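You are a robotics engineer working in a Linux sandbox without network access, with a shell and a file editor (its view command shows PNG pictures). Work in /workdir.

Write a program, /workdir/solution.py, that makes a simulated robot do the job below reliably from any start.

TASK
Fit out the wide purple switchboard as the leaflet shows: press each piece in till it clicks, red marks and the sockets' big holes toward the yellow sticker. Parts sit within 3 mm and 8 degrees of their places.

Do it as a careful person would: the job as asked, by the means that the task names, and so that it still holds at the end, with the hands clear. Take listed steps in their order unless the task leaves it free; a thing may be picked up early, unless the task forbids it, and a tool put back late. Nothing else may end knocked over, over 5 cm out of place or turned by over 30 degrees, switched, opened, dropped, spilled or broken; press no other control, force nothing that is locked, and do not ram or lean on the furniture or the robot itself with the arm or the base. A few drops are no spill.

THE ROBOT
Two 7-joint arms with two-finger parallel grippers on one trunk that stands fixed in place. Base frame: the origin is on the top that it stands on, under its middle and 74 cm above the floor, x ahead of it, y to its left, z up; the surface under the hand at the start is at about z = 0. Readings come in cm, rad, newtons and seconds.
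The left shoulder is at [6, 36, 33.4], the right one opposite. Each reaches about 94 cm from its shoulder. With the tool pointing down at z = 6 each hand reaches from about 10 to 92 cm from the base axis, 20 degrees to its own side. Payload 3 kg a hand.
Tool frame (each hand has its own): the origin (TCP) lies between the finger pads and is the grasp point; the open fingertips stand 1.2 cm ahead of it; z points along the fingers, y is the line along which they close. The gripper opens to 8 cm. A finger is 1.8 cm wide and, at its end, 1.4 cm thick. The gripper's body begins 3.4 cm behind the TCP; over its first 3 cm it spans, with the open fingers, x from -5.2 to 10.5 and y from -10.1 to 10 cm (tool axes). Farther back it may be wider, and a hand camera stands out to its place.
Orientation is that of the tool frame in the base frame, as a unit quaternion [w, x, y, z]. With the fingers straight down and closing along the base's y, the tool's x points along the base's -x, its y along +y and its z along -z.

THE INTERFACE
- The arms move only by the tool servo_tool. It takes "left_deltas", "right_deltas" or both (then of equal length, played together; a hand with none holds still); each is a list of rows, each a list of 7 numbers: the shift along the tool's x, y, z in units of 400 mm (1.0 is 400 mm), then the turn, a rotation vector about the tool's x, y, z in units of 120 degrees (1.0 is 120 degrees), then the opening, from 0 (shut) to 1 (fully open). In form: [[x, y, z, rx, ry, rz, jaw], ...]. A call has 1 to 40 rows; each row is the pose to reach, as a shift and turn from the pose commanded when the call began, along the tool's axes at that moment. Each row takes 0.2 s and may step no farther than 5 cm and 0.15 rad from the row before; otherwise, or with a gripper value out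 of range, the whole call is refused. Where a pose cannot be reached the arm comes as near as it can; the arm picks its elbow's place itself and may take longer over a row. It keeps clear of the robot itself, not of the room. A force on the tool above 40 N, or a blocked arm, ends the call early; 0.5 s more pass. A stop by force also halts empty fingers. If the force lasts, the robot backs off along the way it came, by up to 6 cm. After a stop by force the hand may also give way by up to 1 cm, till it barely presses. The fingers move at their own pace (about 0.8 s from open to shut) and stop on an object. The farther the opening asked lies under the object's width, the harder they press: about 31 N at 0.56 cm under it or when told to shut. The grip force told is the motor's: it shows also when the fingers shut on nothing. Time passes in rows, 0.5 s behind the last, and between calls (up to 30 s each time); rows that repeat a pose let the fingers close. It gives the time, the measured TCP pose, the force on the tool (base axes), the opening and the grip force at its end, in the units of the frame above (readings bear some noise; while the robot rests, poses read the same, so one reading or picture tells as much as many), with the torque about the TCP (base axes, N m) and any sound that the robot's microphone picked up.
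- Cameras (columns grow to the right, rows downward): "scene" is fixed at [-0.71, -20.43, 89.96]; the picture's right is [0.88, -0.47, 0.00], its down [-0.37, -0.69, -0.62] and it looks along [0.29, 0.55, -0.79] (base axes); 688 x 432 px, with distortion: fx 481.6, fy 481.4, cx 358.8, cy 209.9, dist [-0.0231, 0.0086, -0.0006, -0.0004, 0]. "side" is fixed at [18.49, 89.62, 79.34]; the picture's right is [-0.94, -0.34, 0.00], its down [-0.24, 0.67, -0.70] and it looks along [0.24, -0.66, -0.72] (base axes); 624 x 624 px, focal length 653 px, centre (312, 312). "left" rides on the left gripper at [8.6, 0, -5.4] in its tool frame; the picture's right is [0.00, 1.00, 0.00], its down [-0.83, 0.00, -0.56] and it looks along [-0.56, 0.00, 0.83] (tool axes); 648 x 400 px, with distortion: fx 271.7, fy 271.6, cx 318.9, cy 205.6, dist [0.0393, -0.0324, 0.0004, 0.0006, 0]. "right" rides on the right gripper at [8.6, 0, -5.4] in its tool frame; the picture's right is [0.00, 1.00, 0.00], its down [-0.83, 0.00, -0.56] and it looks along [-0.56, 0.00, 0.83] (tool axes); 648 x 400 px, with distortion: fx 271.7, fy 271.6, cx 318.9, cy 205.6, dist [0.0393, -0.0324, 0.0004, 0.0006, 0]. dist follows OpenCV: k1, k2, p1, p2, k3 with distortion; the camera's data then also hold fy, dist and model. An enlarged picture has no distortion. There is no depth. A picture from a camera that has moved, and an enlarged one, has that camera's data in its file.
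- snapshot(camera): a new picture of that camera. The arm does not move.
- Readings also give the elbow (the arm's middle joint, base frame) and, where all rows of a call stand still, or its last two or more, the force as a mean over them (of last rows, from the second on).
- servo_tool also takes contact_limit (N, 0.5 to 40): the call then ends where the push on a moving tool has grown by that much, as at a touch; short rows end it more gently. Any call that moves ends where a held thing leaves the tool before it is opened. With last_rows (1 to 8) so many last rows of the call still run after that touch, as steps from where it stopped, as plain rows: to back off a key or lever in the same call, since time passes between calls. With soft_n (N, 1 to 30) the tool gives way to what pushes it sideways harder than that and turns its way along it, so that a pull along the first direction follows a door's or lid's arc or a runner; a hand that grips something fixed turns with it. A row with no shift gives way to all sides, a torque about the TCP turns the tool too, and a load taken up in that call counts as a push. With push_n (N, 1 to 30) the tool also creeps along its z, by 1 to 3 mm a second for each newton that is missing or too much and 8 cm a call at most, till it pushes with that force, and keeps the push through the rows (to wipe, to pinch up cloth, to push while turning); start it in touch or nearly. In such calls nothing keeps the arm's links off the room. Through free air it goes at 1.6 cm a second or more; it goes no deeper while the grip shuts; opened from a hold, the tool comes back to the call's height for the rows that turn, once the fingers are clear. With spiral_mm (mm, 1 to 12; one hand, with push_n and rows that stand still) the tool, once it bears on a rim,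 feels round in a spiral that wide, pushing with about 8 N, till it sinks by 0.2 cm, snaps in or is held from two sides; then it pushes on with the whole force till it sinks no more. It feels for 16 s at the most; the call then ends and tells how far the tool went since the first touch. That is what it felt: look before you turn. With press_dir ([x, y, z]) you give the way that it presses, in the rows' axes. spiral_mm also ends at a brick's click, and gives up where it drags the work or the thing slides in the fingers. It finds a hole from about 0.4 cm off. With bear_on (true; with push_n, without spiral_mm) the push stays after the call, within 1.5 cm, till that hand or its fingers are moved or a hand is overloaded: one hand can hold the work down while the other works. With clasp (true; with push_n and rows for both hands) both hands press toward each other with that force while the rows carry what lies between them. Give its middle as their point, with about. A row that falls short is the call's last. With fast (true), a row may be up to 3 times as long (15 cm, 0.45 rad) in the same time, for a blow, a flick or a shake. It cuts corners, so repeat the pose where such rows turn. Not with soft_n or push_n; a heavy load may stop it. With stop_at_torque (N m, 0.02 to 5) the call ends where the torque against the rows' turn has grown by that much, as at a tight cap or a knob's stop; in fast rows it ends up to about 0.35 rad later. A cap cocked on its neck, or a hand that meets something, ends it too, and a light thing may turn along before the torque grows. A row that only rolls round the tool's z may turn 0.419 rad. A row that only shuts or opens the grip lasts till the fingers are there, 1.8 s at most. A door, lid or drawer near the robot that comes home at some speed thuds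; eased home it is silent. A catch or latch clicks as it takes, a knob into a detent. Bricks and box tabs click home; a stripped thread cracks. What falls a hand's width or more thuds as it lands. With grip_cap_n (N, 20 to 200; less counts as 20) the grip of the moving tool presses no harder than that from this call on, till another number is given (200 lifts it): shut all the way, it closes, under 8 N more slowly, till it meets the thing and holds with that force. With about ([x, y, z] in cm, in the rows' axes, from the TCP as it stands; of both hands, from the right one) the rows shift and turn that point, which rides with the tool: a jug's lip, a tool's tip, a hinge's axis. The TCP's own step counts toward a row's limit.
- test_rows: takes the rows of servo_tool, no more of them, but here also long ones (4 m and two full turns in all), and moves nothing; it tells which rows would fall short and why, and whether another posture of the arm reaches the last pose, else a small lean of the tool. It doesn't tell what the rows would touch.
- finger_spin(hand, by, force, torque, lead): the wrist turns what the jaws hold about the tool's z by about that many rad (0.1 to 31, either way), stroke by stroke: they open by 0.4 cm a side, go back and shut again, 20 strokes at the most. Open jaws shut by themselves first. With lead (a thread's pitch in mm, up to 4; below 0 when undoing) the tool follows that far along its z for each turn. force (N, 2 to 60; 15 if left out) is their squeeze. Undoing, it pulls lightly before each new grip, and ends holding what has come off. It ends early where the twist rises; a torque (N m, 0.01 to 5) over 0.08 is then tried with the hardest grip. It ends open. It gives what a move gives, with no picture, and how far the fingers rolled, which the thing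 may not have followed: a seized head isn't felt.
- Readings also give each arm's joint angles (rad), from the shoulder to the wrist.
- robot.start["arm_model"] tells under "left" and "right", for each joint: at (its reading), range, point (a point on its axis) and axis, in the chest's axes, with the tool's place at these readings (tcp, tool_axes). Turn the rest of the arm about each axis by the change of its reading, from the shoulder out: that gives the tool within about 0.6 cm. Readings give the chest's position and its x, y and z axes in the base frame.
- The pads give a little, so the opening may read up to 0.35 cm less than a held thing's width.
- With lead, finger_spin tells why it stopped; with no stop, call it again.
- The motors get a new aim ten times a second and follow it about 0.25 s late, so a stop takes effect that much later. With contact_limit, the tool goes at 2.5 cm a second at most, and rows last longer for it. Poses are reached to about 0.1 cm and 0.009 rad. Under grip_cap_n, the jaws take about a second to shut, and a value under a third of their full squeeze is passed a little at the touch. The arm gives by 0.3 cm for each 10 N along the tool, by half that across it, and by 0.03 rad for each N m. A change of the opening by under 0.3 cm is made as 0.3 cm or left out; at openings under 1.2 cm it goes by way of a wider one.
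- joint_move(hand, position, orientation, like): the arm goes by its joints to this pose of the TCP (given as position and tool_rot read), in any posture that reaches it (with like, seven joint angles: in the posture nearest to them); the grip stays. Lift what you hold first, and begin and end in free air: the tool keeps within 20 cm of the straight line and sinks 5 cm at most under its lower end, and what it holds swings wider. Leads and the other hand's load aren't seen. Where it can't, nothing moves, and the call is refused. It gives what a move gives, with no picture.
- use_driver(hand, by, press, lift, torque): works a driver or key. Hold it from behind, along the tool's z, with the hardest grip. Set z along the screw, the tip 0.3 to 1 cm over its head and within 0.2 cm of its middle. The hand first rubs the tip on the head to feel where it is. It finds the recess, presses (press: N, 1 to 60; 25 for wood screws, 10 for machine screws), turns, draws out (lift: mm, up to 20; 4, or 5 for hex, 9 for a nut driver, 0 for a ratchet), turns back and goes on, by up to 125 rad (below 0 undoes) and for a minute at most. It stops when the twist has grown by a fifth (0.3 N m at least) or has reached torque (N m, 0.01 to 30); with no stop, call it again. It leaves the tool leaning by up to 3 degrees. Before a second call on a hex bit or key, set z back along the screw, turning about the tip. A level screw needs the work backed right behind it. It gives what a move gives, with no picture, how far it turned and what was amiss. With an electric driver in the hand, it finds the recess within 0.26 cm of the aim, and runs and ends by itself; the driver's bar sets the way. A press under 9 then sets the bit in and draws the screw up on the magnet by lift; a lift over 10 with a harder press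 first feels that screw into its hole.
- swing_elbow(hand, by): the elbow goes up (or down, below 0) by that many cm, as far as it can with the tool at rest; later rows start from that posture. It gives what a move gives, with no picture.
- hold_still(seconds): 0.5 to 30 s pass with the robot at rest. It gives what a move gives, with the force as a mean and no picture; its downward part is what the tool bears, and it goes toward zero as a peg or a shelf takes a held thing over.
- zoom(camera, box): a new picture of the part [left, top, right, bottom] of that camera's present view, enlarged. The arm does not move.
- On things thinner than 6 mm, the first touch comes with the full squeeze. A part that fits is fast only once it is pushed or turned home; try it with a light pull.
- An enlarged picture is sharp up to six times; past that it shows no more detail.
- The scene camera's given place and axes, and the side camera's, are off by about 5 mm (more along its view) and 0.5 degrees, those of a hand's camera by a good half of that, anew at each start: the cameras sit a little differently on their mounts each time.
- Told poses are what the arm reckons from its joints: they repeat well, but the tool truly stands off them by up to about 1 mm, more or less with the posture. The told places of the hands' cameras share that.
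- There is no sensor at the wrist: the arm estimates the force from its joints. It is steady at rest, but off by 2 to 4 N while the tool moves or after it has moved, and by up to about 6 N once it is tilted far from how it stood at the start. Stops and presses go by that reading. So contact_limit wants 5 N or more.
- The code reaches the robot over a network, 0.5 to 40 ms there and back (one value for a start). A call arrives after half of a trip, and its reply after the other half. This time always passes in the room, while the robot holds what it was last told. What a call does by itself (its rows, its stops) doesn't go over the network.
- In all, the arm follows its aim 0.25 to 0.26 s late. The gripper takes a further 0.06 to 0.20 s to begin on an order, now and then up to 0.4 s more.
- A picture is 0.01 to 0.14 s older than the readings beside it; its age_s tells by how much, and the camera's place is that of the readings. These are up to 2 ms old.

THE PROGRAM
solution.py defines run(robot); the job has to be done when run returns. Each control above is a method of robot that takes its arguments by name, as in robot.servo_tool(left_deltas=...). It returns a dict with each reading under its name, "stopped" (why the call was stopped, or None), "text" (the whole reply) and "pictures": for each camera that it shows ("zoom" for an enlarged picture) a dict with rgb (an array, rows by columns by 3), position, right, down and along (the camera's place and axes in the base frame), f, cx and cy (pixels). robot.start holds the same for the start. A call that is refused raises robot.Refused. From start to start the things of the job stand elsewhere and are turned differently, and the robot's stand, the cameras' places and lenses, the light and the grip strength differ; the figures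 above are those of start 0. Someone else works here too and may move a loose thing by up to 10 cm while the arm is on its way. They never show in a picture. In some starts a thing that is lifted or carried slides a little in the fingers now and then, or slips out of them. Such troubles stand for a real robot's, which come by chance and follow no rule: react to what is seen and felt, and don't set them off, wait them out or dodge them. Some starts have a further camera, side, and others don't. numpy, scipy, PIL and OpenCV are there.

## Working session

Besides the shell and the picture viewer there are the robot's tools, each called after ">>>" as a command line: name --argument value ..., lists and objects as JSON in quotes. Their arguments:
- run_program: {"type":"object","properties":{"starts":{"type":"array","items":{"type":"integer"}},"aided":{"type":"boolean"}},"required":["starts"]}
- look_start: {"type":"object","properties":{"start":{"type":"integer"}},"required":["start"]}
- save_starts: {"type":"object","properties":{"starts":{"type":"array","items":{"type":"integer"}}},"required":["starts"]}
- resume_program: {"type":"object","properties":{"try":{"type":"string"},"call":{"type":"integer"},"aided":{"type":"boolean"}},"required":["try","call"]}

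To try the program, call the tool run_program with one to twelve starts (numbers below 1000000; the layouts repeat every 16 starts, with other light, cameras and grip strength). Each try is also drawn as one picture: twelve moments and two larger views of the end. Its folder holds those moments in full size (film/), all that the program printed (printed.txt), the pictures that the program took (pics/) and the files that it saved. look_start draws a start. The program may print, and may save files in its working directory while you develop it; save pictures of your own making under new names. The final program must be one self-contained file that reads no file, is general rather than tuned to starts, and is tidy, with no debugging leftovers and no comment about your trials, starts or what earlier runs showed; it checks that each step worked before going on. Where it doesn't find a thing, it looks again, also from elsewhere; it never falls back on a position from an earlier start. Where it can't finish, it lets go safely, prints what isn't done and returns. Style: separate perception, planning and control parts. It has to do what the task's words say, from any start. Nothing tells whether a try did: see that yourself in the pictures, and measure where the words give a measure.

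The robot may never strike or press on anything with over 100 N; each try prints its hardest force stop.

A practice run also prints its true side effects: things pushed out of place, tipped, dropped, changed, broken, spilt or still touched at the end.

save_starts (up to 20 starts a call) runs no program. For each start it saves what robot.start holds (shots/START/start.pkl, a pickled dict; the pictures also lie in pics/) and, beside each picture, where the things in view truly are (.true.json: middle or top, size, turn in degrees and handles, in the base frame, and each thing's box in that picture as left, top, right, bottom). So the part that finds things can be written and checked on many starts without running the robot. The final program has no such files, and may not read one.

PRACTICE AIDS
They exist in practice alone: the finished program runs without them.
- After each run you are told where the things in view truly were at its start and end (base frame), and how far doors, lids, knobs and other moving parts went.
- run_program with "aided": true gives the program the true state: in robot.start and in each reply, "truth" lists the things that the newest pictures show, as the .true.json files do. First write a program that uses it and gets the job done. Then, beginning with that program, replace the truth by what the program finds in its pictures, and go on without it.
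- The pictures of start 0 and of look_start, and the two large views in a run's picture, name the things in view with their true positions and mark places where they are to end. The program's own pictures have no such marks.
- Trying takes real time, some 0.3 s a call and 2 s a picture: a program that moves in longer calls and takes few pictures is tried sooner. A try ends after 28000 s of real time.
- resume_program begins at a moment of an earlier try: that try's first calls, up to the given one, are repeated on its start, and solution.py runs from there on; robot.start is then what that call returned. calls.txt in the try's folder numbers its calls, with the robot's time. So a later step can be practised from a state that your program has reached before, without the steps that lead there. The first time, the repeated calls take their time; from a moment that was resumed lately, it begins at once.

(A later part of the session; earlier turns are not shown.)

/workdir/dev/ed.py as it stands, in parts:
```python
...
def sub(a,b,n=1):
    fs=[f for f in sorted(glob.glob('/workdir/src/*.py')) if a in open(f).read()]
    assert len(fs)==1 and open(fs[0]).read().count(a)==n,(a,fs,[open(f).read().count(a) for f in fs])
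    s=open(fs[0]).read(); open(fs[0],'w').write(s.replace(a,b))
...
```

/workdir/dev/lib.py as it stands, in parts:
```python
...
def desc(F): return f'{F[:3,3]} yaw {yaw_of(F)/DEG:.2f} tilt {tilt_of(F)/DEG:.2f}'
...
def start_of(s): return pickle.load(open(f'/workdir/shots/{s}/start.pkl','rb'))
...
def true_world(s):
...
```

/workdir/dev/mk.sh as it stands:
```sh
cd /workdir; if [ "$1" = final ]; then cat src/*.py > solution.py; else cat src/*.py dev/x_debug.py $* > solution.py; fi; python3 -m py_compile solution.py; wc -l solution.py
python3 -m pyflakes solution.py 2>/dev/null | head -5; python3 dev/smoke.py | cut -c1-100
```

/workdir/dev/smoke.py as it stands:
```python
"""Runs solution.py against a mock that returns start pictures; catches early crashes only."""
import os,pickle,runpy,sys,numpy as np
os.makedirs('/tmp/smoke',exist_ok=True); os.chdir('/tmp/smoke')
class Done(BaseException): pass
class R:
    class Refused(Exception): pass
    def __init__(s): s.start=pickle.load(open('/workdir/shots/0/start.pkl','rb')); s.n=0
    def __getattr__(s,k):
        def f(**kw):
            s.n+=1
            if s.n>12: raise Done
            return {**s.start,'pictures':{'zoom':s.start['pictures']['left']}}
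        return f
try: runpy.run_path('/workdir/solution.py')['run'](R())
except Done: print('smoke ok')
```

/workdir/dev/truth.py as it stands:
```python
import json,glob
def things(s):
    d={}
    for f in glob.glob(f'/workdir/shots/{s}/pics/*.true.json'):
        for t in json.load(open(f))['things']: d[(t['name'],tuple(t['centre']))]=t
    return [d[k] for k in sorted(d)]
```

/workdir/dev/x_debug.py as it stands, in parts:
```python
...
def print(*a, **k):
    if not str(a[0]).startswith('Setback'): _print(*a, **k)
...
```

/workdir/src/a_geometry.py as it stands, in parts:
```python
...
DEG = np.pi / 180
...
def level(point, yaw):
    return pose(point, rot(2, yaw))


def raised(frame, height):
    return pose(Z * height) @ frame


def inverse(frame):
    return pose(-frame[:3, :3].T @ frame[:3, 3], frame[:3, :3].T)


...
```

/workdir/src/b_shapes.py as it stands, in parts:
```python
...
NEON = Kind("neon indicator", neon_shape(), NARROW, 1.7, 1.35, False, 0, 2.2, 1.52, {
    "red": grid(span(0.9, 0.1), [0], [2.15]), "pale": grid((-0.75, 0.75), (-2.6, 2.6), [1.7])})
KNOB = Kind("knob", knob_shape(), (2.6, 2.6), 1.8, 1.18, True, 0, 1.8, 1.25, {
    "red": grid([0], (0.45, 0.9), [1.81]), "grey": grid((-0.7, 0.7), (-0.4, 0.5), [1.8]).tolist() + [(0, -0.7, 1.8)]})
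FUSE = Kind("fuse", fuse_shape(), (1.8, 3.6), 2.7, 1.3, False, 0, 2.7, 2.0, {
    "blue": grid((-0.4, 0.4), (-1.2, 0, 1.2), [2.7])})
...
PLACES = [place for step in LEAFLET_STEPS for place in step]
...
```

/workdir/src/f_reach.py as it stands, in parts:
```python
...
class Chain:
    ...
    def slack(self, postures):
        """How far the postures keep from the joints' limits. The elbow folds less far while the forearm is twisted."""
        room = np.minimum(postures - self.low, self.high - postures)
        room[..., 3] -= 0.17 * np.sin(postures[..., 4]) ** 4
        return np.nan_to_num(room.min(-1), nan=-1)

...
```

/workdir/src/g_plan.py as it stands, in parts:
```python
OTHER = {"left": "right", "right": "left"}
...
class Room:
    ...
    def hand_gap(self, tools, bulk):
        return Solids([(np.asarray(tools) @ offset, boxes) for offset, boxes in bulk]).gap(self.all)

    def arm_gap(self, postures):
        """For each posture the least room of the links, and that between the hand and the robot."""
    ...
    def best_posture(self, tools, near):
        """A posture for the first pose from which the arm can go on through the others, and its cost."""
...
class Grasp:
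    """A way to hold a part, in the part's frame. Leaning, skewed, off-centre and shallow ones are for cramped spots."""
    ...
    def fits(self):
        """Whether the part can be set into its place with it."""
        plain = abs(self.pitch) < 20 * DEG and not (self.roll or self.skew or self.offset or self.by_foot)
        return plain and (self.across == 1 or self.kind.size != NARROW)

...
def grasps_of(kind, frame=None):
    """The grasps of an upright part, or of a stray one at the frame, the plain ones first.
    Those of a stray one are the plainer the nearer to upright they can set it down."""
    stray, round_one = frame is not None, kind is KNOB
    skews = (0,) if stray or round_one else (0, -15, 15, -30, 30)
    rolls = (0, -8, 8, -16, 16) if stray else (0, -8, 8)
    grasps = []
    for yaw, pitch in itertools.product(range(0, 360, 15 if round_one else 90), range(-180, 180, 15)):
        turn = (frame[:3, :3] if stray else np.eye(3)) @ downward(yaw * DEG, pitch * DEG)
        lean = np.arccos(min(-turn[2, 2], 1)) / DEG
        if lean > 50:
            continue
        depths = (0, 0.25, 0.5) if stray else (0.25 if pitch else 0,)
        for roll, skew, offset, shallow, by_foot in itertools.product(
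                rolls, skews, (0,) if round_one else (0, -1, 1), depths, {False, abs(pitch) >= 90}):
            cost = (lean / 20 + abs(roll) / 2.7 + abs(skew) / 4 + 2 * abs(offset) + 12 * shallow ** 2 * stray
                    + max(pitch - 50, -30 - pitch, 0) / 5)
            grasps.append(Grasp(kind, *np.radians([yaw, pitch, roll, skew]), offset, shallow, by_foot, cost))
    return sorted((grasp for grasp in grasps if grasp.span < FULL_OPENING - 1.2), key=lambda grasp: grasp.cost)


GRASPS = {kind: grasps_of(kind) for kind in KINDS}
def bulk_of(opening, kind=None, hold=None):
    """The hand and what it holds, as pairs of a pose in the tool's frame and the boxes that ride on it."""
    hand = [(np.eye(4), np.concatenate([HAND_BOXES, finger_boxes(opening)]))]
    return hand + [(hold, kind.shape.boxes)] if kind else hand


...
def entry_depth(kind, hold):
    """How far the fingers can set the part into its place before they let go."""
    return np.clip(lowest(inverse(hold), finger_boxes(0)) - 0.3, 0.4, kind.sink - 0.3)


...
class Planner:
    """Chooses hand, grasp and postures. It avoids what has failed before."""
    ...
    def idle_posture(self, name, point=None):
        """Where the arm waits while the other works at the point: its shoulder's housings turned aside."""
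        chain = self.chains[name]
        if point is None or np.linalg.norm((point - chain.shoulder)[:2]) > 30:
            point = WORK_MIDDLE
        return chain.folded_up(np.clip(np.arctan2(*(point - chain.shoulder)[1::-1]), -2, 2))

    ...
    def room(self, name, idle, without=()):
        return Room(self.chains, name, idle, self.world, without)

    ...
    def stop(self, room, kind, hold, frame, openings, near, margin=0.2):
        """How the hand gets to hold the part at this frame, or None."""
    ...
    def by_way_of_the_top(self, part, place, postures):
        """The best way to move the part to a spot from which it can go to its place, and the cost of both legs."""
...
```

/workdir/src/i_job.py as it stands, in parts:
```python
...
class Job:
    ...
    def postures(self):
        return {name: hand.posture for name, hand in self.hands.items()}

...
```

```bash
cd /workdir/dev; cat plan16.sh t7.py lib.py ed.py; cat x_drop.py
```

```text
python3 t7.py 0 1 2 3 4 5 6 7 > /tmp/a & python3 t7.py 8 9 10 11 12 13 14 15 >/tmp/b; wait; cat /tmp/a /tmp/b | sed 's/\[[12], [12]\]//g; s/socket:/so:/g; s/switch:/sw:/g; s/regula:/re:/; s/fuse h:/fh:/g; s/neon i:/ne:/g; s/blank:/bl:/g; s/STAGE/S/g'
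from lib import *
for s in map(int,sys.argv[1:]):
    w=true_world(s); d=start_of(s); P=Planner(d,w); q={h:P.idle_posture(h) for h in OTHER}; working='right'; t0=time.time(); out=[]
    for pl in PLACES:
        for k in range(3):
            if not any(p.kind is pl.kind for p in w.loose): out.append(f'{pl.kind.name[:6]}:unknown'); w.fitted.append(pl); break
            tr=P.transfer(pl,q,working)
            if tr is None: out.append(f'{pl.kind.name[:6]}:FAIL{[p.frame[:2,3] for p in w.loose if p.kind is pl.kind]}'); w.fitted.append(pl); break
            room=P.room(tr.name,tr.idle,(tr.part,)); n=[len(next(room.paths(a,b,bulk_of(8)),[])) for a,b in((q[tr.name],tr.pick.posture),(tr.pick.posture,tr.drop.posture))]
            out.append(f"{pl.kind.name[:6]}:{tr.name[0]}{tr.cost:.1f}"+('P' if tr.place and tr.grasp.pitch else '')+('' if n==[1,1] else str(n))+('' if tr.place else f' STAGE{tr.part.frame[:2,3]}c{tr.grasp.cost:.1f}'))
            working=tr.name; q={tr.name:tr.drop.posture,OTHER[tr.name]:tr.idle}
            if tr.place: w.loose.remove(tr.part); w.fitted.append(pl); break
            tr.part.frame=tr.target
    print(s,round(time.time()-t0),'s',' '.join(out))
import glob,pickle,json,sys,time,os
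for _f in sorted(glob.glob('/workdir/src/*.py')): exec(compile(open(_f).read(),_f,'exec'),globals())
np.set_printoptions(precision=3,suppress=True,linewidth=170)
def load(run,name):
    d=dict(pickle.load(open(f'/workdir/runs/{run}/log.pkl','rb'))[name]); d['rgb']=cv2.imread(f'/workdir/runs/{run}/{name}.png')[...,::-1]; return d
def loadpic(path):
    d={k:np.array(v) if isinstance(v,list) else v for k,v in json.load(open(path+'.json')).items()}; d['rgb']=cv2.imread(path+'.png')[...,::-1]; return d
def draw(view,items,path=None,gain=1.):
    im=np.clip(view.rgb[...,::-1]*gain,0,255).astype(np.uint8).copy()
    for it in items:
        o=Outline(it[0],it[1],view,it[2] if len(it)>2 else ())
        if not len(o.points): continue
        off,st=o.measure(.04)
        for u,f,s in zip(o.pixels,off,st):
            cv2.circle(im,(int(round(u[0]*16)),int(round(u[1]*16))),20,(0,255,0) if s>.3 and abs(f)<1 else (0,255,255) if s>.3 else (0,0,255),-1,cv2.LINE_AA,4)
    if path: cv2.imwrite(path,im)
    return im
def desc(F): return f'{F[:3,3]} yaw {yaw_of(F)/DEG:.2f} tilt {tilt_of(F)/DEG:.2f}'
CAM=CAMERA
from truth import things
NAMES={'blue fuse':FUSE,'clip-in blank':BLANK,'clip-in socket':SOCKET,'clip-in switch':SWITCH,'fan regulator':REGULATOR,'fuse holder':HOLDER,'neon indicator':NEON,'regulator knob':KNOB}
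def start_of(s): return pickle.load(open(f'/workdir/shots/{s}/start.pkl','rb'))
def leaflet_at(x,y,yaw): return level((x,y,0),yaw*DEG)@pose(-Y*9.65,rot(0,LEAFLET_SLOPE))
def true_world(s):
    w=World()
    for t in things(s):
        c=t['centre']
        if t['name'] in NAMES: w.loose.append(Part(NAMES[t['name']],level((*c[:2],0),t['yaw']*DEG)))
        elif t['name']=='wide purple switchboard': w.board=level((*c[:2],5),t['yaw']*DEG)
        elif t['name']=='switchboard leaflet': w.leaflets=[leaflet_at(*c[:2],t['yaw']),leaflet_at(c[0],c[1]-60,-90)]
    if not w.leaflets: w.leaflets=[leaflet_at(56.9,9.5,-90),leaflet_at(56.9,-50.5,-90)]
    return w
def survey_views(run,k):
    log=pickle.load(open(f'{run}/log.pkl','rb')); vs=[]
    for i in range(4):
        d=log[f'v{k}_{i}']; T=d['told']
        vs.append(View(dict(rgb=cv2.imread(f'{run}/v{k}_{i}.png')[...,::-1],position=T[:3,3],right=T[:3,0],down=T[:3,1],along=T[:3,2],f=d['focal'][0],fy=d['focal'][1],cx=d['middle'][0]+.5,cy=d['middle'][1]+.5),d['mount']))
    return vs,[(d['tool'],finger_boxes(d['opening']))]
def zview(run,n):
    run=run if run.startswith('/') else '/workdir/runs/'+run
    d=pickle.load(open(f'{run}/views.pkl','rb'))[f'z{n:04d}']; T=d['told']
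    v=View(dict(rgb=cv2.imread(f'{run}/z{n:04d}.jpg')[...,::-1],position=T[:3,3],right=T[:3,0],down=T[:3,1],along=T[:3,2],f=d['focal'][0],fy=d['focal'][1],cx=d['middle'][0]+.5,cy=d['middle'][1]+.5),d['mount'])
    v.tool,v.opening,v.mount=d['tool'],d['opening'],d['mount']
    return v
def big(view,items,box,k,path,gain=1.3):
    x0,y0,x1,y1=box
    im=cv2.resize(np.clip(view.rgb[y0:y1,x0:x1,::-1]*gain,0,255).astype(np.uint8),None,fx=k,fy=k,interpolation=cv2.INTER_CUBIC)
    for (shape,frame),col in zip(items,((0,255,0),(0,0,255),(255,255,0))):
        for u in Outline(shape,frame,view).pixels:
            u=(u-(x0,y0)+.5)*k-.5; cv2.circle(im,(int(round(u[0]*16)),int(round(u[1]*16))),24,col,-1,cv2.LINE_AA,4)
    cv2.imwrite(path,im)
import re
def events(run,what):
    """(call, kind, place, line) for log lines that hold what"""
    kind=place=None; out=[]
    for line in open(f'/workdir/runs/{run}/debug.txt'):
        m=re.search(r'=========== (.*?) (\(.*?\))',line)
        if m: kind=[k for k in KINDS if k.name==m[1]][0]; place=[p for p in PLACES if str(p.point[:2])[:-1] in m[2] and p.kind is kind][0]
        if what in line: out.append((int(line[1:5]),kind,place,line))
    return out
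def logged(line):
    m=re.search(r'\[([-\d. ]+)\] y([-\d.]+) t',line[22:]); return level(np.array(m[1].split(),float),float(m[2])*DEG)
import glob
def sub(a,b,n=1):
    fs=[f for f in sorted(glob.glob('/workdir/src/*.py')) if a in open(f).read()]
    assert len(fs)==1 and open(fs[0]).read().count(a)==n,(a,fs,[open(f).read().count(a) for f in fs])
    s=open(fs[0]).read(); open(fs[0],'w').write(s.replace(a,b))
def swap(start,end,new):
    """replace from the start marker up to (not including) the end marker"""
    fs=[f for f in sorted(glob.glob('/workdir/src/*.py')) if start in open(f).read()]
    assert len(fs)==1,(start,fs)
    s=open(fs[0]).read(); assert s.count(start)==1,start; i=s.index(start); j=s.index(end,i+1) if end else len(s)
    open(fs[0],'w').write(s[:i]+new+s[j:])

import copy
def _do(self):
    rng=np.random.default_rng(int(self.robot.start['right_position'][0]*100)+7); W=self.world; out=[]
    self.rise(); self.survey()
    k=K[int(self.robot.start['right_position'][0]*100)%len(K)]
    for place in PLACES[:k]:
        try: self.fill(place)
        except Setback: return
    rest=list(PLACES[k:]); strays=[]
    for place in rest*2:
      try:
        if not any(p.kind is place.kind for p in W.loose): continue
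        pl=place if place.on is None or any(f.kind is place.on for f in W.fitted) else PLACES[0]
        part=[p for p in W.loose if p.kind is place.kind][0]
        tr=self.planner.transfer(place,self.postures(),self.working)
        if tr is None: continue
        hand=self.hands[tr.name]; tr=self.take(tr); hand.withdraw(); part=tr.part
        mode=rng.choice(['table','board','low']) if tr.place else 'table'
        if mode=='table':
            tr2=self.planner.aside(tr); self.travel(hand,tr2.drop.posture,tr2)
            hand.play(hand.way(hand.tool@pose((0,0,rng.uniform(0,4)),turned(rng.normal(size=3)*.35))))
        else:
            self.travel(hand,tr.drop.posture,tr)
            if mode=='board': hand.play(hand.way(pose((*rng.uniform(-4,4,2),0))@hand.tool@pose(turn=turned(rng.normal(size=3)*.2))))
            else: hand.play(hand.way(pose((*rng.normal(size=2)*.4,rng.uniform(-1.5,1)))@tr.drop.hover))
        at=hand.tool[:3,3].copy(); hand.set_opening(tr.grasp.width+1); self.robot.hold_still(seconds=2)
        hand.play(hand.way(pose(Z*max(0,16-at[2]))@hand.tool))
        old=part.frame[:3,3]; W.loose.remove(part)
        n0=_N[0]; sight=self.look_down_from(min(VIEWPOINTS[:2],key=lambda v:np.linalg.norm((v-at)[:2]))); survey=list(range(_N[0]-3,_N[0]+1))
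        name=[n for n,kk in NAMES.items() if kk is part.kind][0]
        truth=[t for v in _TRUTH[-4:] for t in v if t['name']==name]
        known=[p.frame[:3,3] for p in W.loose]+[carry(W.board,f.point) for f in W.fitted]
        new=[t for t in truth if all(np.linalg.norm((t['centre']-p)[:2])>1 for p in known)]
        if not new: _log('NOT SEEN'); continue
        t=min(new,key=lambda t:np.linalg.norm(t['centre']-at)); c=np.array(t['centre'])
        _Z.clear(); self.look_round(c+np.r_[rng.uniform(-1,1,2),0]); 
        out.append(dict(kind=KINDS.index(part.kind),mode=mode,at=at,truth=t,survey=survey,close=list(_Z),board=W.board,leaflets=W.leaflets,fitted=[PLACES.index(f) for f in W.fitted],loose=[(KINDS.index(p.kind),p.frame) for p in W.loose if p.kind in KINDS],strays=list(strays),idle=None))
        _pickle.dump(out,open('drops.pkl','wb')); _log('DROPPED',mode,at,t)
        strays.append(c); dummy=copy.copy(REGULATOR); dummy.shape=Shape().solid((0,0,0),(5,5,3)); W.loose.append(Part(dummy,pose(c)))
      except Setback:
        hand.set_opening(8); hand.play(hand.way(raised(hand.tool,max(0,16-hand.tool[2,3]))))
K=[0,0,2,4,6,9,11]
NAMES={'blue fuse':FUSE,'clip-in blank':BLANK,'clip-in socket':SOCKET,'clip-in switch':SWITCH,'fan regulator':REGULATOR,'fuse holder':HOLDER,'neon indicator':NEON,'regulator knob':KNOB}
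_Z=[]; _TRUTH=[]
_wrap(Hand,'zoom',lambda *a,**k:_Z.append(_N[0]))
_ga=_Robot.__getattr__
def _ga2(s,k):
    f=_ga(s,k)
    def g(**kw):
        r=f(**kw)
        if k=='zoom': _TRUTH.append(r.get('truth') or [])
        return r
    return g
_Robot.__getattr__=_ga2
def _review(self,hand,part):
    seen=part_near(part.kind,part.frame,[hand.look(part.kind.bounds(part.frame,5))],2,20*DEG,[hand.fingers(),*self.world.large_things()])
    if seen.outline<.6: self.world.loose.remove(part); raise Lost('gone')
    part.frame=seen.frame
Job.review=_review
Job.do=_do
```

```bash
cd /workdir/dev; cat > t20.py <<'E'
from lib import *
s=2; w=true_world(s); d=start_of(s); P=Planner(d,w); print(desc(w.board)); pl=PLACES[10]; w.fitted=PLACES[:10]
print(P.chains['left'].low,P.chains['left'].high,P.chains['left'].shoulder,P.chains['right'].shoulder)
for name in OTHER:
  ch=P.chains[name]; room=P.room(name,P.idle_posture(OTHER[name]))
  for yaw in (0,180):
    for pitch in (-45,-30,-15,0,15,30,45):
        g=Grasp(NEON,yaw*DEG,pitch*DEG,shallow=.25 if pitch else 0)
        tool=w.board@raised(level(pl.point,0),1.0)@inverse(g.hold); out=[]
        for h in (0,3,8):
            q=ch.postures(raised(tool,h)); sl=ch.slack(q); i=sl.argmax(); ok=q[sl>.04]
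            out.append(f'{sl[i]:.2f} gap {room.arm_gap(ok).max() if len(ok) else -9:.1f}')
        print(name,yaw,pitch,tool[:3,3],out,q[i])
E
python3 t20.py; grep -n "neon" -A12 ../runs/023_start2/debug.txt | tail -40 | cut -c1-200
```

```text
[36.5 34.5  5. ] yaw -90.00 tilt 0.00
[-2.862 -1.728 -2.862  0.105 -1.5   -0.576 -3.648] [2.862 1.728 2.862 2.957 1.5   3.124 2.077] [ 5.976 36.002 33.39 ] [  6.004 -35.998  33.39 ]
left 0 -45 [32.5   45.816  6.686] ['0.19 gap 8.6', '0.17 gap 10.4', '0.16 gap 10.3'] [-1.095 -0.106  0.421  2.769  0.691  1.15  -2.773]
left 0 -30 [32.5   45.665  6.802] ['0.07 gap 8.5', '0.05 gap 8.2', '0.05 gap 8.5'] [-2.56   0.901  1.675  2.889 -0.625  0.912 -1.7  ]
left 0 -15 [32.5   45.489  6.875] ['-0.03 gap -9.0', '-0.05 gap -9.0', '-0.05 gap -9.0'] [ 2.423  0.393 -2.794  2.991  0.585  0.718 -2.455]
left 0 0 [32.5  45.3   6.65] ['-0.10 gap -9.0', '-0.12 gap -9.0', '-0.13 gap -9.0'] [ 0.114 -0.493 -0.639  3.068 -0.567  0.553 -1.541]
left 0 15 [32.5   45.111  6.875] ['-0.13 gap -9.0', '-0.16 gap -9.0', '-0.17 gap -9.0'] [-0.326 -0.459  0.037  3.113 -0.539  0.469 -1.382]
left 0 30 [32.5   44.935  6.802] ['-0.12 gap -9.0', '-0.15 gap -9.0', '-0.18 gap -9.0'] [ 2.188  0.768 -1.81   3.12   0.554  0.454 -1.859]
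left 0 45 [32.5   44.784  6.686] ['-0.07 gap -9.0', '-0.11 gap -9.0', '-0.15 gap -9.0'] [ 2.273  0.584 -2.068  3.09  -0.576  0.521 -0.944]
left 180 -45 [32.5   44.784  6.686] ['-0.07 gap -9.0', '-0.11 gap -9.0', '-0.15 gap -9.0'] [ 2.158  0.949 -1.509  3.092  0.546  0.514  1.481]
left 180 -30 [32.5   44.935  6.802] ['-0.12 gap -9.0', '-0.15 gap -9.0', '-0.18 gap -9.0'] [ 2.188  0.768 -1.809  3.12   0.555  0.455  1.282]
left 180 -15 [32.5   45.111  6.875] ['-0.13 gap -9.0', '-0.16 gap -9.0', '-0.17 gap -9.0'] [-0.327 -0.459  0.039  3.114 -0.537  0.468  1.759]
left 180 0 [32.5  45.3   6.65] ['-0.10 gap -9.0', '-0.12 gap -9.0', '-0.13 gap -9.0'] [ 0.112 -0.492 -0.637  3.068 -0.565  0.553  1.6  ]
left 180 15 [32.5   45.489  6.875] ['-0.03 gap -9.0', '-0.05 gap -9.0', '-0.05 gap -9.0'] [ 2.421  0.393 -2.791  2.991  0.586  0.718  0.686]
left 180 30 [32.5   45.665  6.802] ['0.07 gap 8.5', '0.05 gap 8.2', '0.05 gap 8.5'] [-2.561  0.9    1.675  2.89  -0.623  0.911  1.441]
left 180 45 [32.5   45.816  6.686] ['0.19 gap 8.6', '0.17 gap 10.4', '0.16 gap 10.3'] [-1.107 -0.107  0.433  2.769  0.692  1.151  0.367]
right 0 -45 [32.5   45.816  6.686] ['-1.00 gap -9.0', '-1.00 gap -9.0', '-1.00 gap -9.0'] [   nan    nan    nan    nan    nan    nan -3.648]
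right 0 -30 [32.5   45.665  6.802] ['-1.00 gap -9.0', '-1.00 gap -9.0', '-1.00 gap -9.0'] [   nan    nan    nan    nan    nan    nan -3.648]
right 0 -15 [32.5   45.489  6.875] ['-1.00 gap -9.0', '-1.00 gap -9.0', '-1.00 gap -9.0'] [   nan    nan    nan    nan    nan    nan -3.648]
right 0 0 [32.5  45.3   6.65] ['-1.00 gap -9.0', '-1.00 gap -9.0', '-1.00 gap -9.0'] [   nan    nan    nan    nan    nan    nan -3.648]
right 0 15 [32.5   45.111  6.875] ['-1.00 gap -9.0', '-1.00 gap -9.0', '0.32 gap 3.2'] [ 0.999  1.357  0.785  0.57  -0.732  1.117 -3.33 ]
right 0 30 [32.5   44.935  6.802] ['0.40 gap 7.4', '0.44 gap 7.9', '0.48 gap 6.8'] [ 0.738  1.224  0.843  1.099 -0.859  0.632 -3.171]
right 0 45 [32.5   44.784  6.686] ['0.40 gap 4.4', '0.45 gap 5.7', '0.52 gap 7.6'] [ 0.703  1.193  0.739  1.263 -0.851  0.211 -3.131]
right 180 -45 [32.5   44.784  6.686] ['0.56 gap 4.6', '0.63 gap 6.0', '0.74 gap 7.6'] [ 1.171  0.987  0.165  1.281  0.715  0.178 -1.024]
right 180 -30 [32.5   44.935  6.802] ['0.55 gap 7.4', '0.62 gap 7.9', '0.72 gap 6.8'] [ 1.214  1.009  0.046  1.146  0.27   0.505 -0.547]
right 180 -15 [32.5   45.111  6.875] ['-1.00 gap -9.0', '-1.00 gap -9.0', '0.49 gap 3.1'] [ 1.209  1.241  0.084  0.622  0.009  1.033 -0.348]
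right 180 0 [32.5  45.3   6.65] ['-1.00 gap -9.0', '-1.00 gap -9.0', '-1.00 gap -9.0'] [   nan    nan    nan    nan    nan    nan -3.648]
right 180 15 [32.5   45.489  6.875] ['-1.00 gap -9.0', '-1.00 gap -9.0', '-1.00 gap -9.0'] [   nan    nan    nan    nan    nan    nan -3.648]
right 180 30 [32.5   45.665  6.802] ['-1.00 gap -9.0', '-1.00 gap -9.0', '-1.00 gap -9.0'] [   nan    nan    nan    nan    nan    nan -3.648]
right 180 45 [32.5   45.816  6.686] ['-1.00 gap -9.0', '-1.00 gap -9.0', '-1.00 gap -9.0'] [   nan    nan    nan    nan    nan    nan -3.648]
456-[ 349 t 631.7 r  682]       servo r 1  [32.98  6.04  2.19] F [ 0.3 -0.6 -0.2] o 6.8   q [ 0.62  0.53  0.3   2.34 -0.48  0.33 -1.01]
457-[ 350 t 633.4 r  682]       servo r 6  [33.03  6.03 14.03] F [ 1.   0.9 -1.9] o 6.8   q [ 0.45  0.22  0.53  2.39 -0.21  0.58 -1.21]
458:[ 350 t 633.4 r  683] transfer =========== neon indicator (-10.8, -4, -1.35) left from [33.  6.  0.] y-45.1 t0.0 cost 5.9 grasp 0.0 w 5.8 direct (0.2s)
459-[ 351 t 636.3 r  685]       joint r 0  [ 54.19 -29.83  62.2 ] F [ 0.2  1.2 -0.9] o 6.8   q [ 0.78 -0.14 -0.6   1.44 -0.03  1.82 -0.33]
460-[ 352 t 638.3 r  686]       joint r 0  [ 46.23 -42.09  71.92] F [-0.1  0.4  0.1] o 6.8   q [ 0.93 -0.18 -0.96  1.1   0.02  2.2  -0.02]
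461-[ 353 t 641.8 r  688]       joint l 0  [33.    6.06 13.97] F [-0.6  1.4 -0.9] o 6.8   q [ 0.37 -0.04  0.48  2.72  0.05  0.46  0.02]
462:[ 354 t 641.8 r  689] review neon indicator [33.01  6.08 -0.  ] y-45.2 t0.0 (0.2s)
463-[ 355 t 643.3 r  689]       servo l 1  [33.    6.   13.98] F [ 0.   1.3 -0.7] o 7.11   q [ 0.37 -0.04  0.48  2.72  0.05  0.46  0.02]
464-[ 356 t 647.6 r  692]       servo l 19 {'contact_limit': 12} [33.01  6.1   5.22] F [-0.2  0.5 -0.6] o 7.11   q [ 0.39  0.28  0.35  2.67 -0.45  0.23  0.38]
465-[ 357 t 650.4 r  694]       servo l 11 {'contact_limit': 12} [33.03  6.1   2.23] F [-0.5  0.1 -0.5] o 7.11   q [ 0.49  0.38  0.23  2.64 -0.56  0.15  0.46]
466-[ 358 t 652.0 r  695]       servo l 1  [33.03  6.1   2.23] F [-0.5  0.1 -0.6] o 5.72   q [ 0.49  0.38  0.23  2.64 -0.56  0.15  0.46]
467-[ 359 t 653.5 r  697]       servo l 5  [32.92  6.03 14.  ] F [0.1 1.2 0.8] o 5.72   q [ 0.23 -0.05  0.62  2.72  0.06  0.47  0.  ]
468-[ 360 t 653.5 r  697]    REFUSED joint_move it found no way there; nothing moved [33.05 39.47 14.  ] [-1.35  0.21  1.35  2.6   2.73 -0.53 -1.22]
469-[ 361 t 655.7 r  699]       joint l 0  [50.32 16.27 19.13] F [ 0.  -0.5 -1. ] o 5.72   q [ 0.13 -0.    0.42  2.62  1.09  0.08 -0.46]
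470-[ 362 t 655.7 r  699]    REFUSED joint_move it found no way there; nothing moved [33.05 39.47 14.  ] [-1.35  0.21  1.35  2.6   2.73 -0.53 -1.22]
471-[ 363 t 657.0 r  701]       joint l 0  [54.32 27.41 19.64] F [-3.   0.5  0.1] o 5.72   q [ 0.04  0.03  0.33  2.56  1.42 -0.04 -0.63]
472-[ 364 t 657.0 r  701]    REFUSED joint_move it found no way there; nothing moved [33.05 39.47 14.  ] [-1.35  0.21  1.35  2.6   2.73 -0.53 -1.22]
473-[ 365 t 657.0 r  702]    REFUSED joint_move it found no way there; nothing moved [40.41 40.8  12.13] [-0.97  0.21  1.04  2.56  2.38 -0.34 -1.01]
474-[ 366 t 659.1 r  704]       joint l 0  [43.72 37.89 13.91] F [-3.2  1.2 -0.1] o 5.72   q [-0.68  0.11  0.92  2.62  2.08 -0.28 -1.01]
--
489:[ 375 t 672.6 r  720] height_in_place neon indicator 0.110 (0.3s)
490-[ 376 t 674.4 r  721]       servo l 1  [33.21 45.34  8.35] F [-1.3 -1.3  0.2] o 0.0   q [-1.11  0.37  0.98  2.61  2.34 -0.45 -0.99]
491-[ 377 t 675.5 r  722]       servo l 3 {'contact_limit': 12} [33.26 45.44  7.5 ] F [-1.   1.   1.1] o 0.0   q [-1.08  0.39  0.94  2.6   2.31 -0.43 -0.96]
492-[ 378 t 679.5 r  728]       servo l 31 {'contact_limit': 28} [33.32 45.37  7.04] F [0.4 0.  3.9] o 0.0 stopped in row 17 (left hand): the force on the tool changed by as much as was asked; the com
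493-[ 379 t 680.5 r  729]       servo l 2  [33.14 45.46  9.43] F [-0.2 -0.5  0.4] o 6.37   q [-1.2   0.36  1.06  2.6   2.4  -0.47 -1.05]
494-[ 380 t 680.5 r  730] board_tracked [37.24 34.63  5.03] y-90.0 t0.1 sup 0.96 n 147 (0.1s)
495-[ 380 t 680.5 r  730] part_in_place [33.24 45.44  3.67] y90.1 t0.0 sup 0.95 n 57 (0.3s)
496:[ 380 t 680.5 r  730] height_in_place neon indicator -0.006 (0.4s)
497-[ 381 t 682.4 r  731]       servo l 5  [33.04 39.53 13.99] F [ 0.4  0.4 -0.5] o 6.37   q [-1.38  0.24  1.39  2.6   2.68 -0.54 -1.16]
498-[ 381 t 682.4 r  732] transfer =========== knob (9.1, 3, 0.37) right from [20.87 28.3  -0.  ] y117.9 t0.0 cost 2.1 grasp 0.0 w 2.6 direct (0.5s)
499-[ 382 t 685.5 r  734]       joint l 0  [65.55 29.84 40.26] F [-1.6 -0.7  1.4] o 6.37   q [-0.65 -0.16  0.66  2.25  1.52  0.63 -0.8 ]
500-[ 383 t 688.3 r  736]       joint l 0  [43.28 39.51 75.05] F [-0.9  0.6  0. ] o 6.37   q [ 0.46 -0.2  -0.46  1.11  0.    2.2  -0.  ]
501-[ 384 t 691.3 r  738]       joint r 0  [47.07 15.08 35.5 ] F [-0.2  0.3 -1.6] o 6.8   q [ 1.    0.33 -0.06  1.57 -0.18  1.26 -0.96]
502-[ 385 t 692.9 r  739]       joint r 0  [20.84 28.28 13.99] F [ 0.5  0.6 -0.4] o 6.8   q [ 1.05  0.59  0.33  1.77 -0.25  0.81 -1.35]
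503-[ 386 t 692.9 r  740] review knob [20.9  28.37 -0.  ] y119.2 t0.0 (0.2s)
504-[ 387 t 694.2 r  740]       servo r 1  [20.86 28.28 14.01] F [ 0.4  0.6 -0.3] o 3.82   q [ 1.05  0.59  0.33  1.77 -0.25  0.81 -1.35]
505-[ 388 t 698.5 r  743]       servo r 19 {'contact_limit': 12} [20.96 28.35  5.04] F [ 0.4 -0.1  0.2] o 3.82   q [ 1.07  0.77  0.29  1.74 -0.32  0.68 -1.33]
506-[ 389 t 701.0 r  744]       servo r 10 {'contact_limit': 12} [20.87 28.36  2.07] F [ 0.2 -0.1 -0.5] o 3.82   q [ 1.09  0.83  0.27  1.71 -0.34  0.65 -1.32]
507-[ 390 t 702.0 r  745]       servo r 1  [20.88 28.36  2.08] F [ 0.2 -0.2 -0.3] o 2.48   q [ 1.09  0.83  0.27  1.71 -0.34  0.65 -1.32]
508-[ 391 t 703.5 r  747]       servo r 5  [20.87 28.36 14.  ] F [-0.2  0.8 -1.8] o 2.48   q [ 1.03  0.6   0.36  1.77 -0.28  0.82 -1.35]
```

```bash
cd /workdir/dev; python3 - <<'E'
from ed import *
sub("plain = abs(self.pitch) < 20 * DEG and not","plain = -20 * DEG < self.pitch < 35 * DEG and not")
sub("else (0.25 if pitch else 0,)","else (min(abs(pitch) / 60, 0.4),)")
E
bash plan16.sh; cd ..; bash dev/mk.sh
```

```text
0 13 s so:r2.3 so:r3.0 re:r4.2 fh:r1.8 sw:r7.7P sw:r2.5 S[23.5 32.2]c0.0 sw:r2.6 sw:r4.0 S[21.5 39.4]c1.5 sw:r2.6 sw:l3.2 S[34.8 48.4]c0.7 sw:r2.9 sw:l1.5 S[47.3 49.3]c0.0 sw:r2.5 bl:l4.9 ne:r2.6 knob:r0.6 fuse:r0.8
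1 9 s so:l2.4 so:l2.3 re:l0.9 fh:l3.0 sw:r2.4 sw:r2.6 sw:r3.1 sw:r5.8P sw:r2.4 S[16.5 18.2]c0.0 sw:r3.9 bl:l3.2[2, 3] S[55.1 32.8]c1.5 bl:l2.5 ne:r3.7 knob:r2.2 fuse:r3.4
2 44 s so:l4.1 so:r4.0 re:r1.1 fh:r2.4 S[14.  21.3]c1.5 fh:l3.2 sw:l5.1 S[21.5 52.8]c1.5 sw:r1.6 S[33.  6.]c0.0 sw:r6.7P sw:l1.8 S[47.8 39.9]c0.7 sw:r2.7 sw:l2.0 S[44.  54.4]c0.0 sw:r2.6 sw:l2.1 S[35.7 59.9]c0.0 sw:r2.6 sw:l3.4 S[17.2 59.2]c1.5 sw:r2.5 bl:l1.3 S[47.5 62.4]c0.0 bl:r2.5 ne:FAIL[array([17.4,  9.3])] knob:r2.1 fuse:l6.1 S[24.6 47.5]c4.2 fuse:l2.0
3 11 s so:r2.2 so:l2.4 re:l1.4 fh:r2.7 S[12.7  1. ]c0.7 fh:r2.9 sw:r2.2 sw:r2.4 sw:r3.2 sw:r3.3 S[20.  26.9]c0.0 sw:r3.2 sw:r1.4 S[39.6 32.5]c0.0 sw:r3.2 bl:l0.9 S[54.3 42.6]c0.0 bl:l2.8 ne:r3.3 knob:r1.2 fuse:r3.7P
4 11 s so:r3.4 so:l2.5 re:l0.5 fh:l0.6 S[ 30.5 -20. ]c0.0 fh:r2.9 sw:r2.5 sw:r4.1 sw:l3.7 sw:r3.7 S[10.  17.3]c0.7 sw:r3.8 sw:l8.1 S[ 3.2 23.2]c4.2 sw:l2.8 bl:r3.0 ne:r3.2 knob:r1.8 fuse:r4.9P
5 12 s so:r3.2 so:r3.3 re:r1.4 fh:r1.7 sw:r2.5 sw:r7.3P sw:l3.0 S[38.  38.2]c0.7 sw:r3.1 sw:l4.1 S[22.1 43.9]c2.2 sw:r3.0 sw:l4.6 bl:l4.7 ne:r2.6 knob:r1.3 fuse:r4.3 S[15.4 27.3]c1.5 fuse:r1.3
6 13 s so:r1.6 so:r1.9 re:r1.1 fh:r2.5 sw:r3.2 S[10.5 22.4]c0.7 sw:r2.6 sw:l2.1 S[42.2 45.7]c0.0 sw:r2.9 sw:l10.5P sw:l5.5 S[16.2 46.5]c2.2 sw:r2.8 sw:l1.9 S[59.8 52.1]c0.7 sw:r3.2 bl:r2.2 S[21.  30.3]c0.0 bl:r2.5 ne:r2.5 S[11.1  4.6]c0.7 ne:r2.6 knob:r1.0 fuse:r0.8
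7 9 s so:r2.4 so:l2.1 re:l0.7 fh:l2.5 sw:r2.5 sw:r3.1 sw:r1.9 S[28.3 32.9]c0.0 sw:r3.5 sw:r1.6 S[42.1 32.5]c0.0 sw:r3.1 sw:l4.0 S[25.1 42. ]c2.2 sw:l3.0 bl:l3.6 ne:l1.1 S[20.3 -1.1]c0.0 ne:r3.2 knob:l0.7 fuse:l1.8
8 10 s so:r2.5 so:r3.3 re:r1.0 fh:r2.0 sw:r2.5 sw:r2.8 sw:r4.4 sw:l3.6 sw:r8.2P bl:r2.9 ne:r2.4 knob:r0.6 fuse:l1.8
9 10 s so:l2.1 so:l3.1 S[38.  -8.3]c2.0 so:l1.3 re:l2.4 fh:l3.2 sw:r2.8 sw:r3.1 sw:r3.1 sw:l3.3 sw:r6.8P bl:r3.7 ne:l3.8 S[ 6.7 -7.4]c0.7 ne:r2.6 knob:l1.1 fuse:l1.1
10 16 s so:r2.2 so:r2.5 re:r1.2 fh:r2.5 sw:r3.8 S[19.6 29.2]c2.0 sw:r2.6 sw:l2.5 S[39.8 44.5]c0.0 sw:r2.6 sw:l4.7 S[32.2 45.6]c2.2 sw:r2.6 sw:l4.4 S[17.3 47.7]c2.2 sw:r2.9 sw:l1.9 S[38.3 52.1]c0.7 sw:r2.6 bl:l3.6 ne:l1.2 S[ 15.5 -10.5]c0.0 ne:r2.7 knob:r0.8 fuse:r2.1
11 5 s so:l2.5 so:l2.5 re:l1.2 fh:l1.8 sw:r2.4 sw:r2.8 sw:r3.4 sw:r4.0 sw:r6.1P bl:l3.3 ne:r3.4 S[9.5 4.7]c1.5 ne:r2.9 knob:r1.9 fuse:r4.6P
12 18 s so:r2.8 so:l3.1 S[  2.6 -11.4]c0.7 so:l2.2 re:l1.0 fh:l0.7 S[ 31.  -19.7]c0.0 fh:r2.2 sw:r2.7 sw:r3.8 sw:r3.9 sw:r2.6 S[24.2 35.6]c0.7 sw:r3.4 sw:l3.5[2, 3] S[57.8 36.6]c1.5 sw:l3.3 bl:r3.0 ne:l0.8 S[ 16.7 -16.2]c0.0 ne:r3.1 knob:l1.1 fuse:r9.2 S[ 7.9 22.9]c4.5 fuse:r1.5
13 17 s so:l4.7 S[11.6 -0.6]c2.0 so:l2.5 so:l2.4 S[ 14.7 -23.5]c0.7 so:l2.2 re:l2.8 S[ 50.3 -13.8]c1.5 regula:l0.7 fh:l6.2P sw:r2.5 sw:r2.4 sw:r3.3 sw:r4.2 sw:r5.0 S[19.8 38. ]c3.5 sw:r3.5 bl:r10.0 S[12.2 25. ]c6.5 bl:r3.5 ne:r3.3 knob:l0.7 fuse:l0.6 S[ 19.4 -11.4]c0.0 fuse:r1.7
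14 8 s so:r2.8 so:l2.0 re:l1.0 fh:r2.6 sw:r2.3 sw:r2.6 sw:r4.3 S[17.9 27.9]c2.0 sw:r3.0 sw:r2.9 S[24.1 36.7]c0.7 sw:r2.9 sw:l9.4 S[57.1 38. ]c6.5 sw:l2.7 bl:l3.1 ne:r3.2 knob:l1.1 fuse:r2.5
15 18 s so:r3.4 so:r3.6 re:r2.9 fh:r2.1 sw:r2.4 sw:l1.7 S[47.7  7.8]c0.7 sw:r3.2 sw:r2.6 S[13.7 22.7]c0.7 sw:r4.0 sw:r2.6 S[23.8 38.4]c0.7 sw:r3.2 sw:l2.0 S[53.9 41. ]c0.7 sw:l3.0 bl:l3.8 ne:l1.2 S[ 12.9 -11. ]c0.0 ne:r3.2 knob:l0.8 fuse:r0.8
1977 solution.py
Stopping: the left hand fell short.
Not fitted: socket, socket, regulator, fuse holder, switch, switch, switch, switch, switch, blank, n
```

```bash
cd /workdir/dev; cat > t21.py <<'E'
from lib import *
s=2; w=true_world(s); d=start_of(s); P=Planner(d,w); pl=PLACES[10]; w.fitted=PLACES[:10]
w.loose=[p for p in w.loose if p.kind in (NEON,KNOB,FUSE)]; part=[p for p in w.loose if p.kind is NEON][0]
q={h:P.idle_posture(h) for h in OTHER}
name='right'; room=P.room(name,P.idle_posture(OTHER[name]),(part,))
for g in GRASPS[NEON]:
    if g.fits and g.pitch>0:
      for h in (0,1):
        target=level(pl.point,np.pi*h); e=entry_depth(NEON,g.hold)
        tool=w.board@raised(target,NEON.sink-e+.1)@inverse(g.hold)
        print(g.yaw/DEG,g.pitch/DEG,g.shallow,h,e,room.hand_gap(tool,bulk_of(6.4)),room.best_posture([tool],q[name])[1], P.stop(room,NEON,g.hold,tool@g.hold,[6.4],q[name],0) is not None)
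t=time.time(); print(P.by_way_of_the_top(part,pl,q), time.time()-t)
E
python3 t21.py | cut -c1-300
```

```text
0.0 14.999999999999998 0.25 0 0.4364851384229625 0.04999999999999993 inf False
0.0 14.999999999999998 0.25 1 0.4364851384229625 0.04999999999999993 inf False
180.0 14.999999999999998 0.25 0 0.4364851384229625 0.04999999999999993 inf False
180.0 14.999999999999998 0.25 1 0.4364851384229625 0.04999999999999993 inf False
0.0 29.999999999999996 0.4 0 0.40626933041053587 0.05000000000000082 0.7480086584915685 True
0.0 29.999999999999996 0.4 1 0.40626933041053587 0.05000000000000082 inf False
180.0 29.999999999999996 0.4 0 0.40626933041053587 0.05000000000000082 inf False
180.0 29.999999999999996 0.4 1 0.40626933041053587 0.05000000000000082 0.7480086584915682 True
(None, inf) 2.2832329273223877
```

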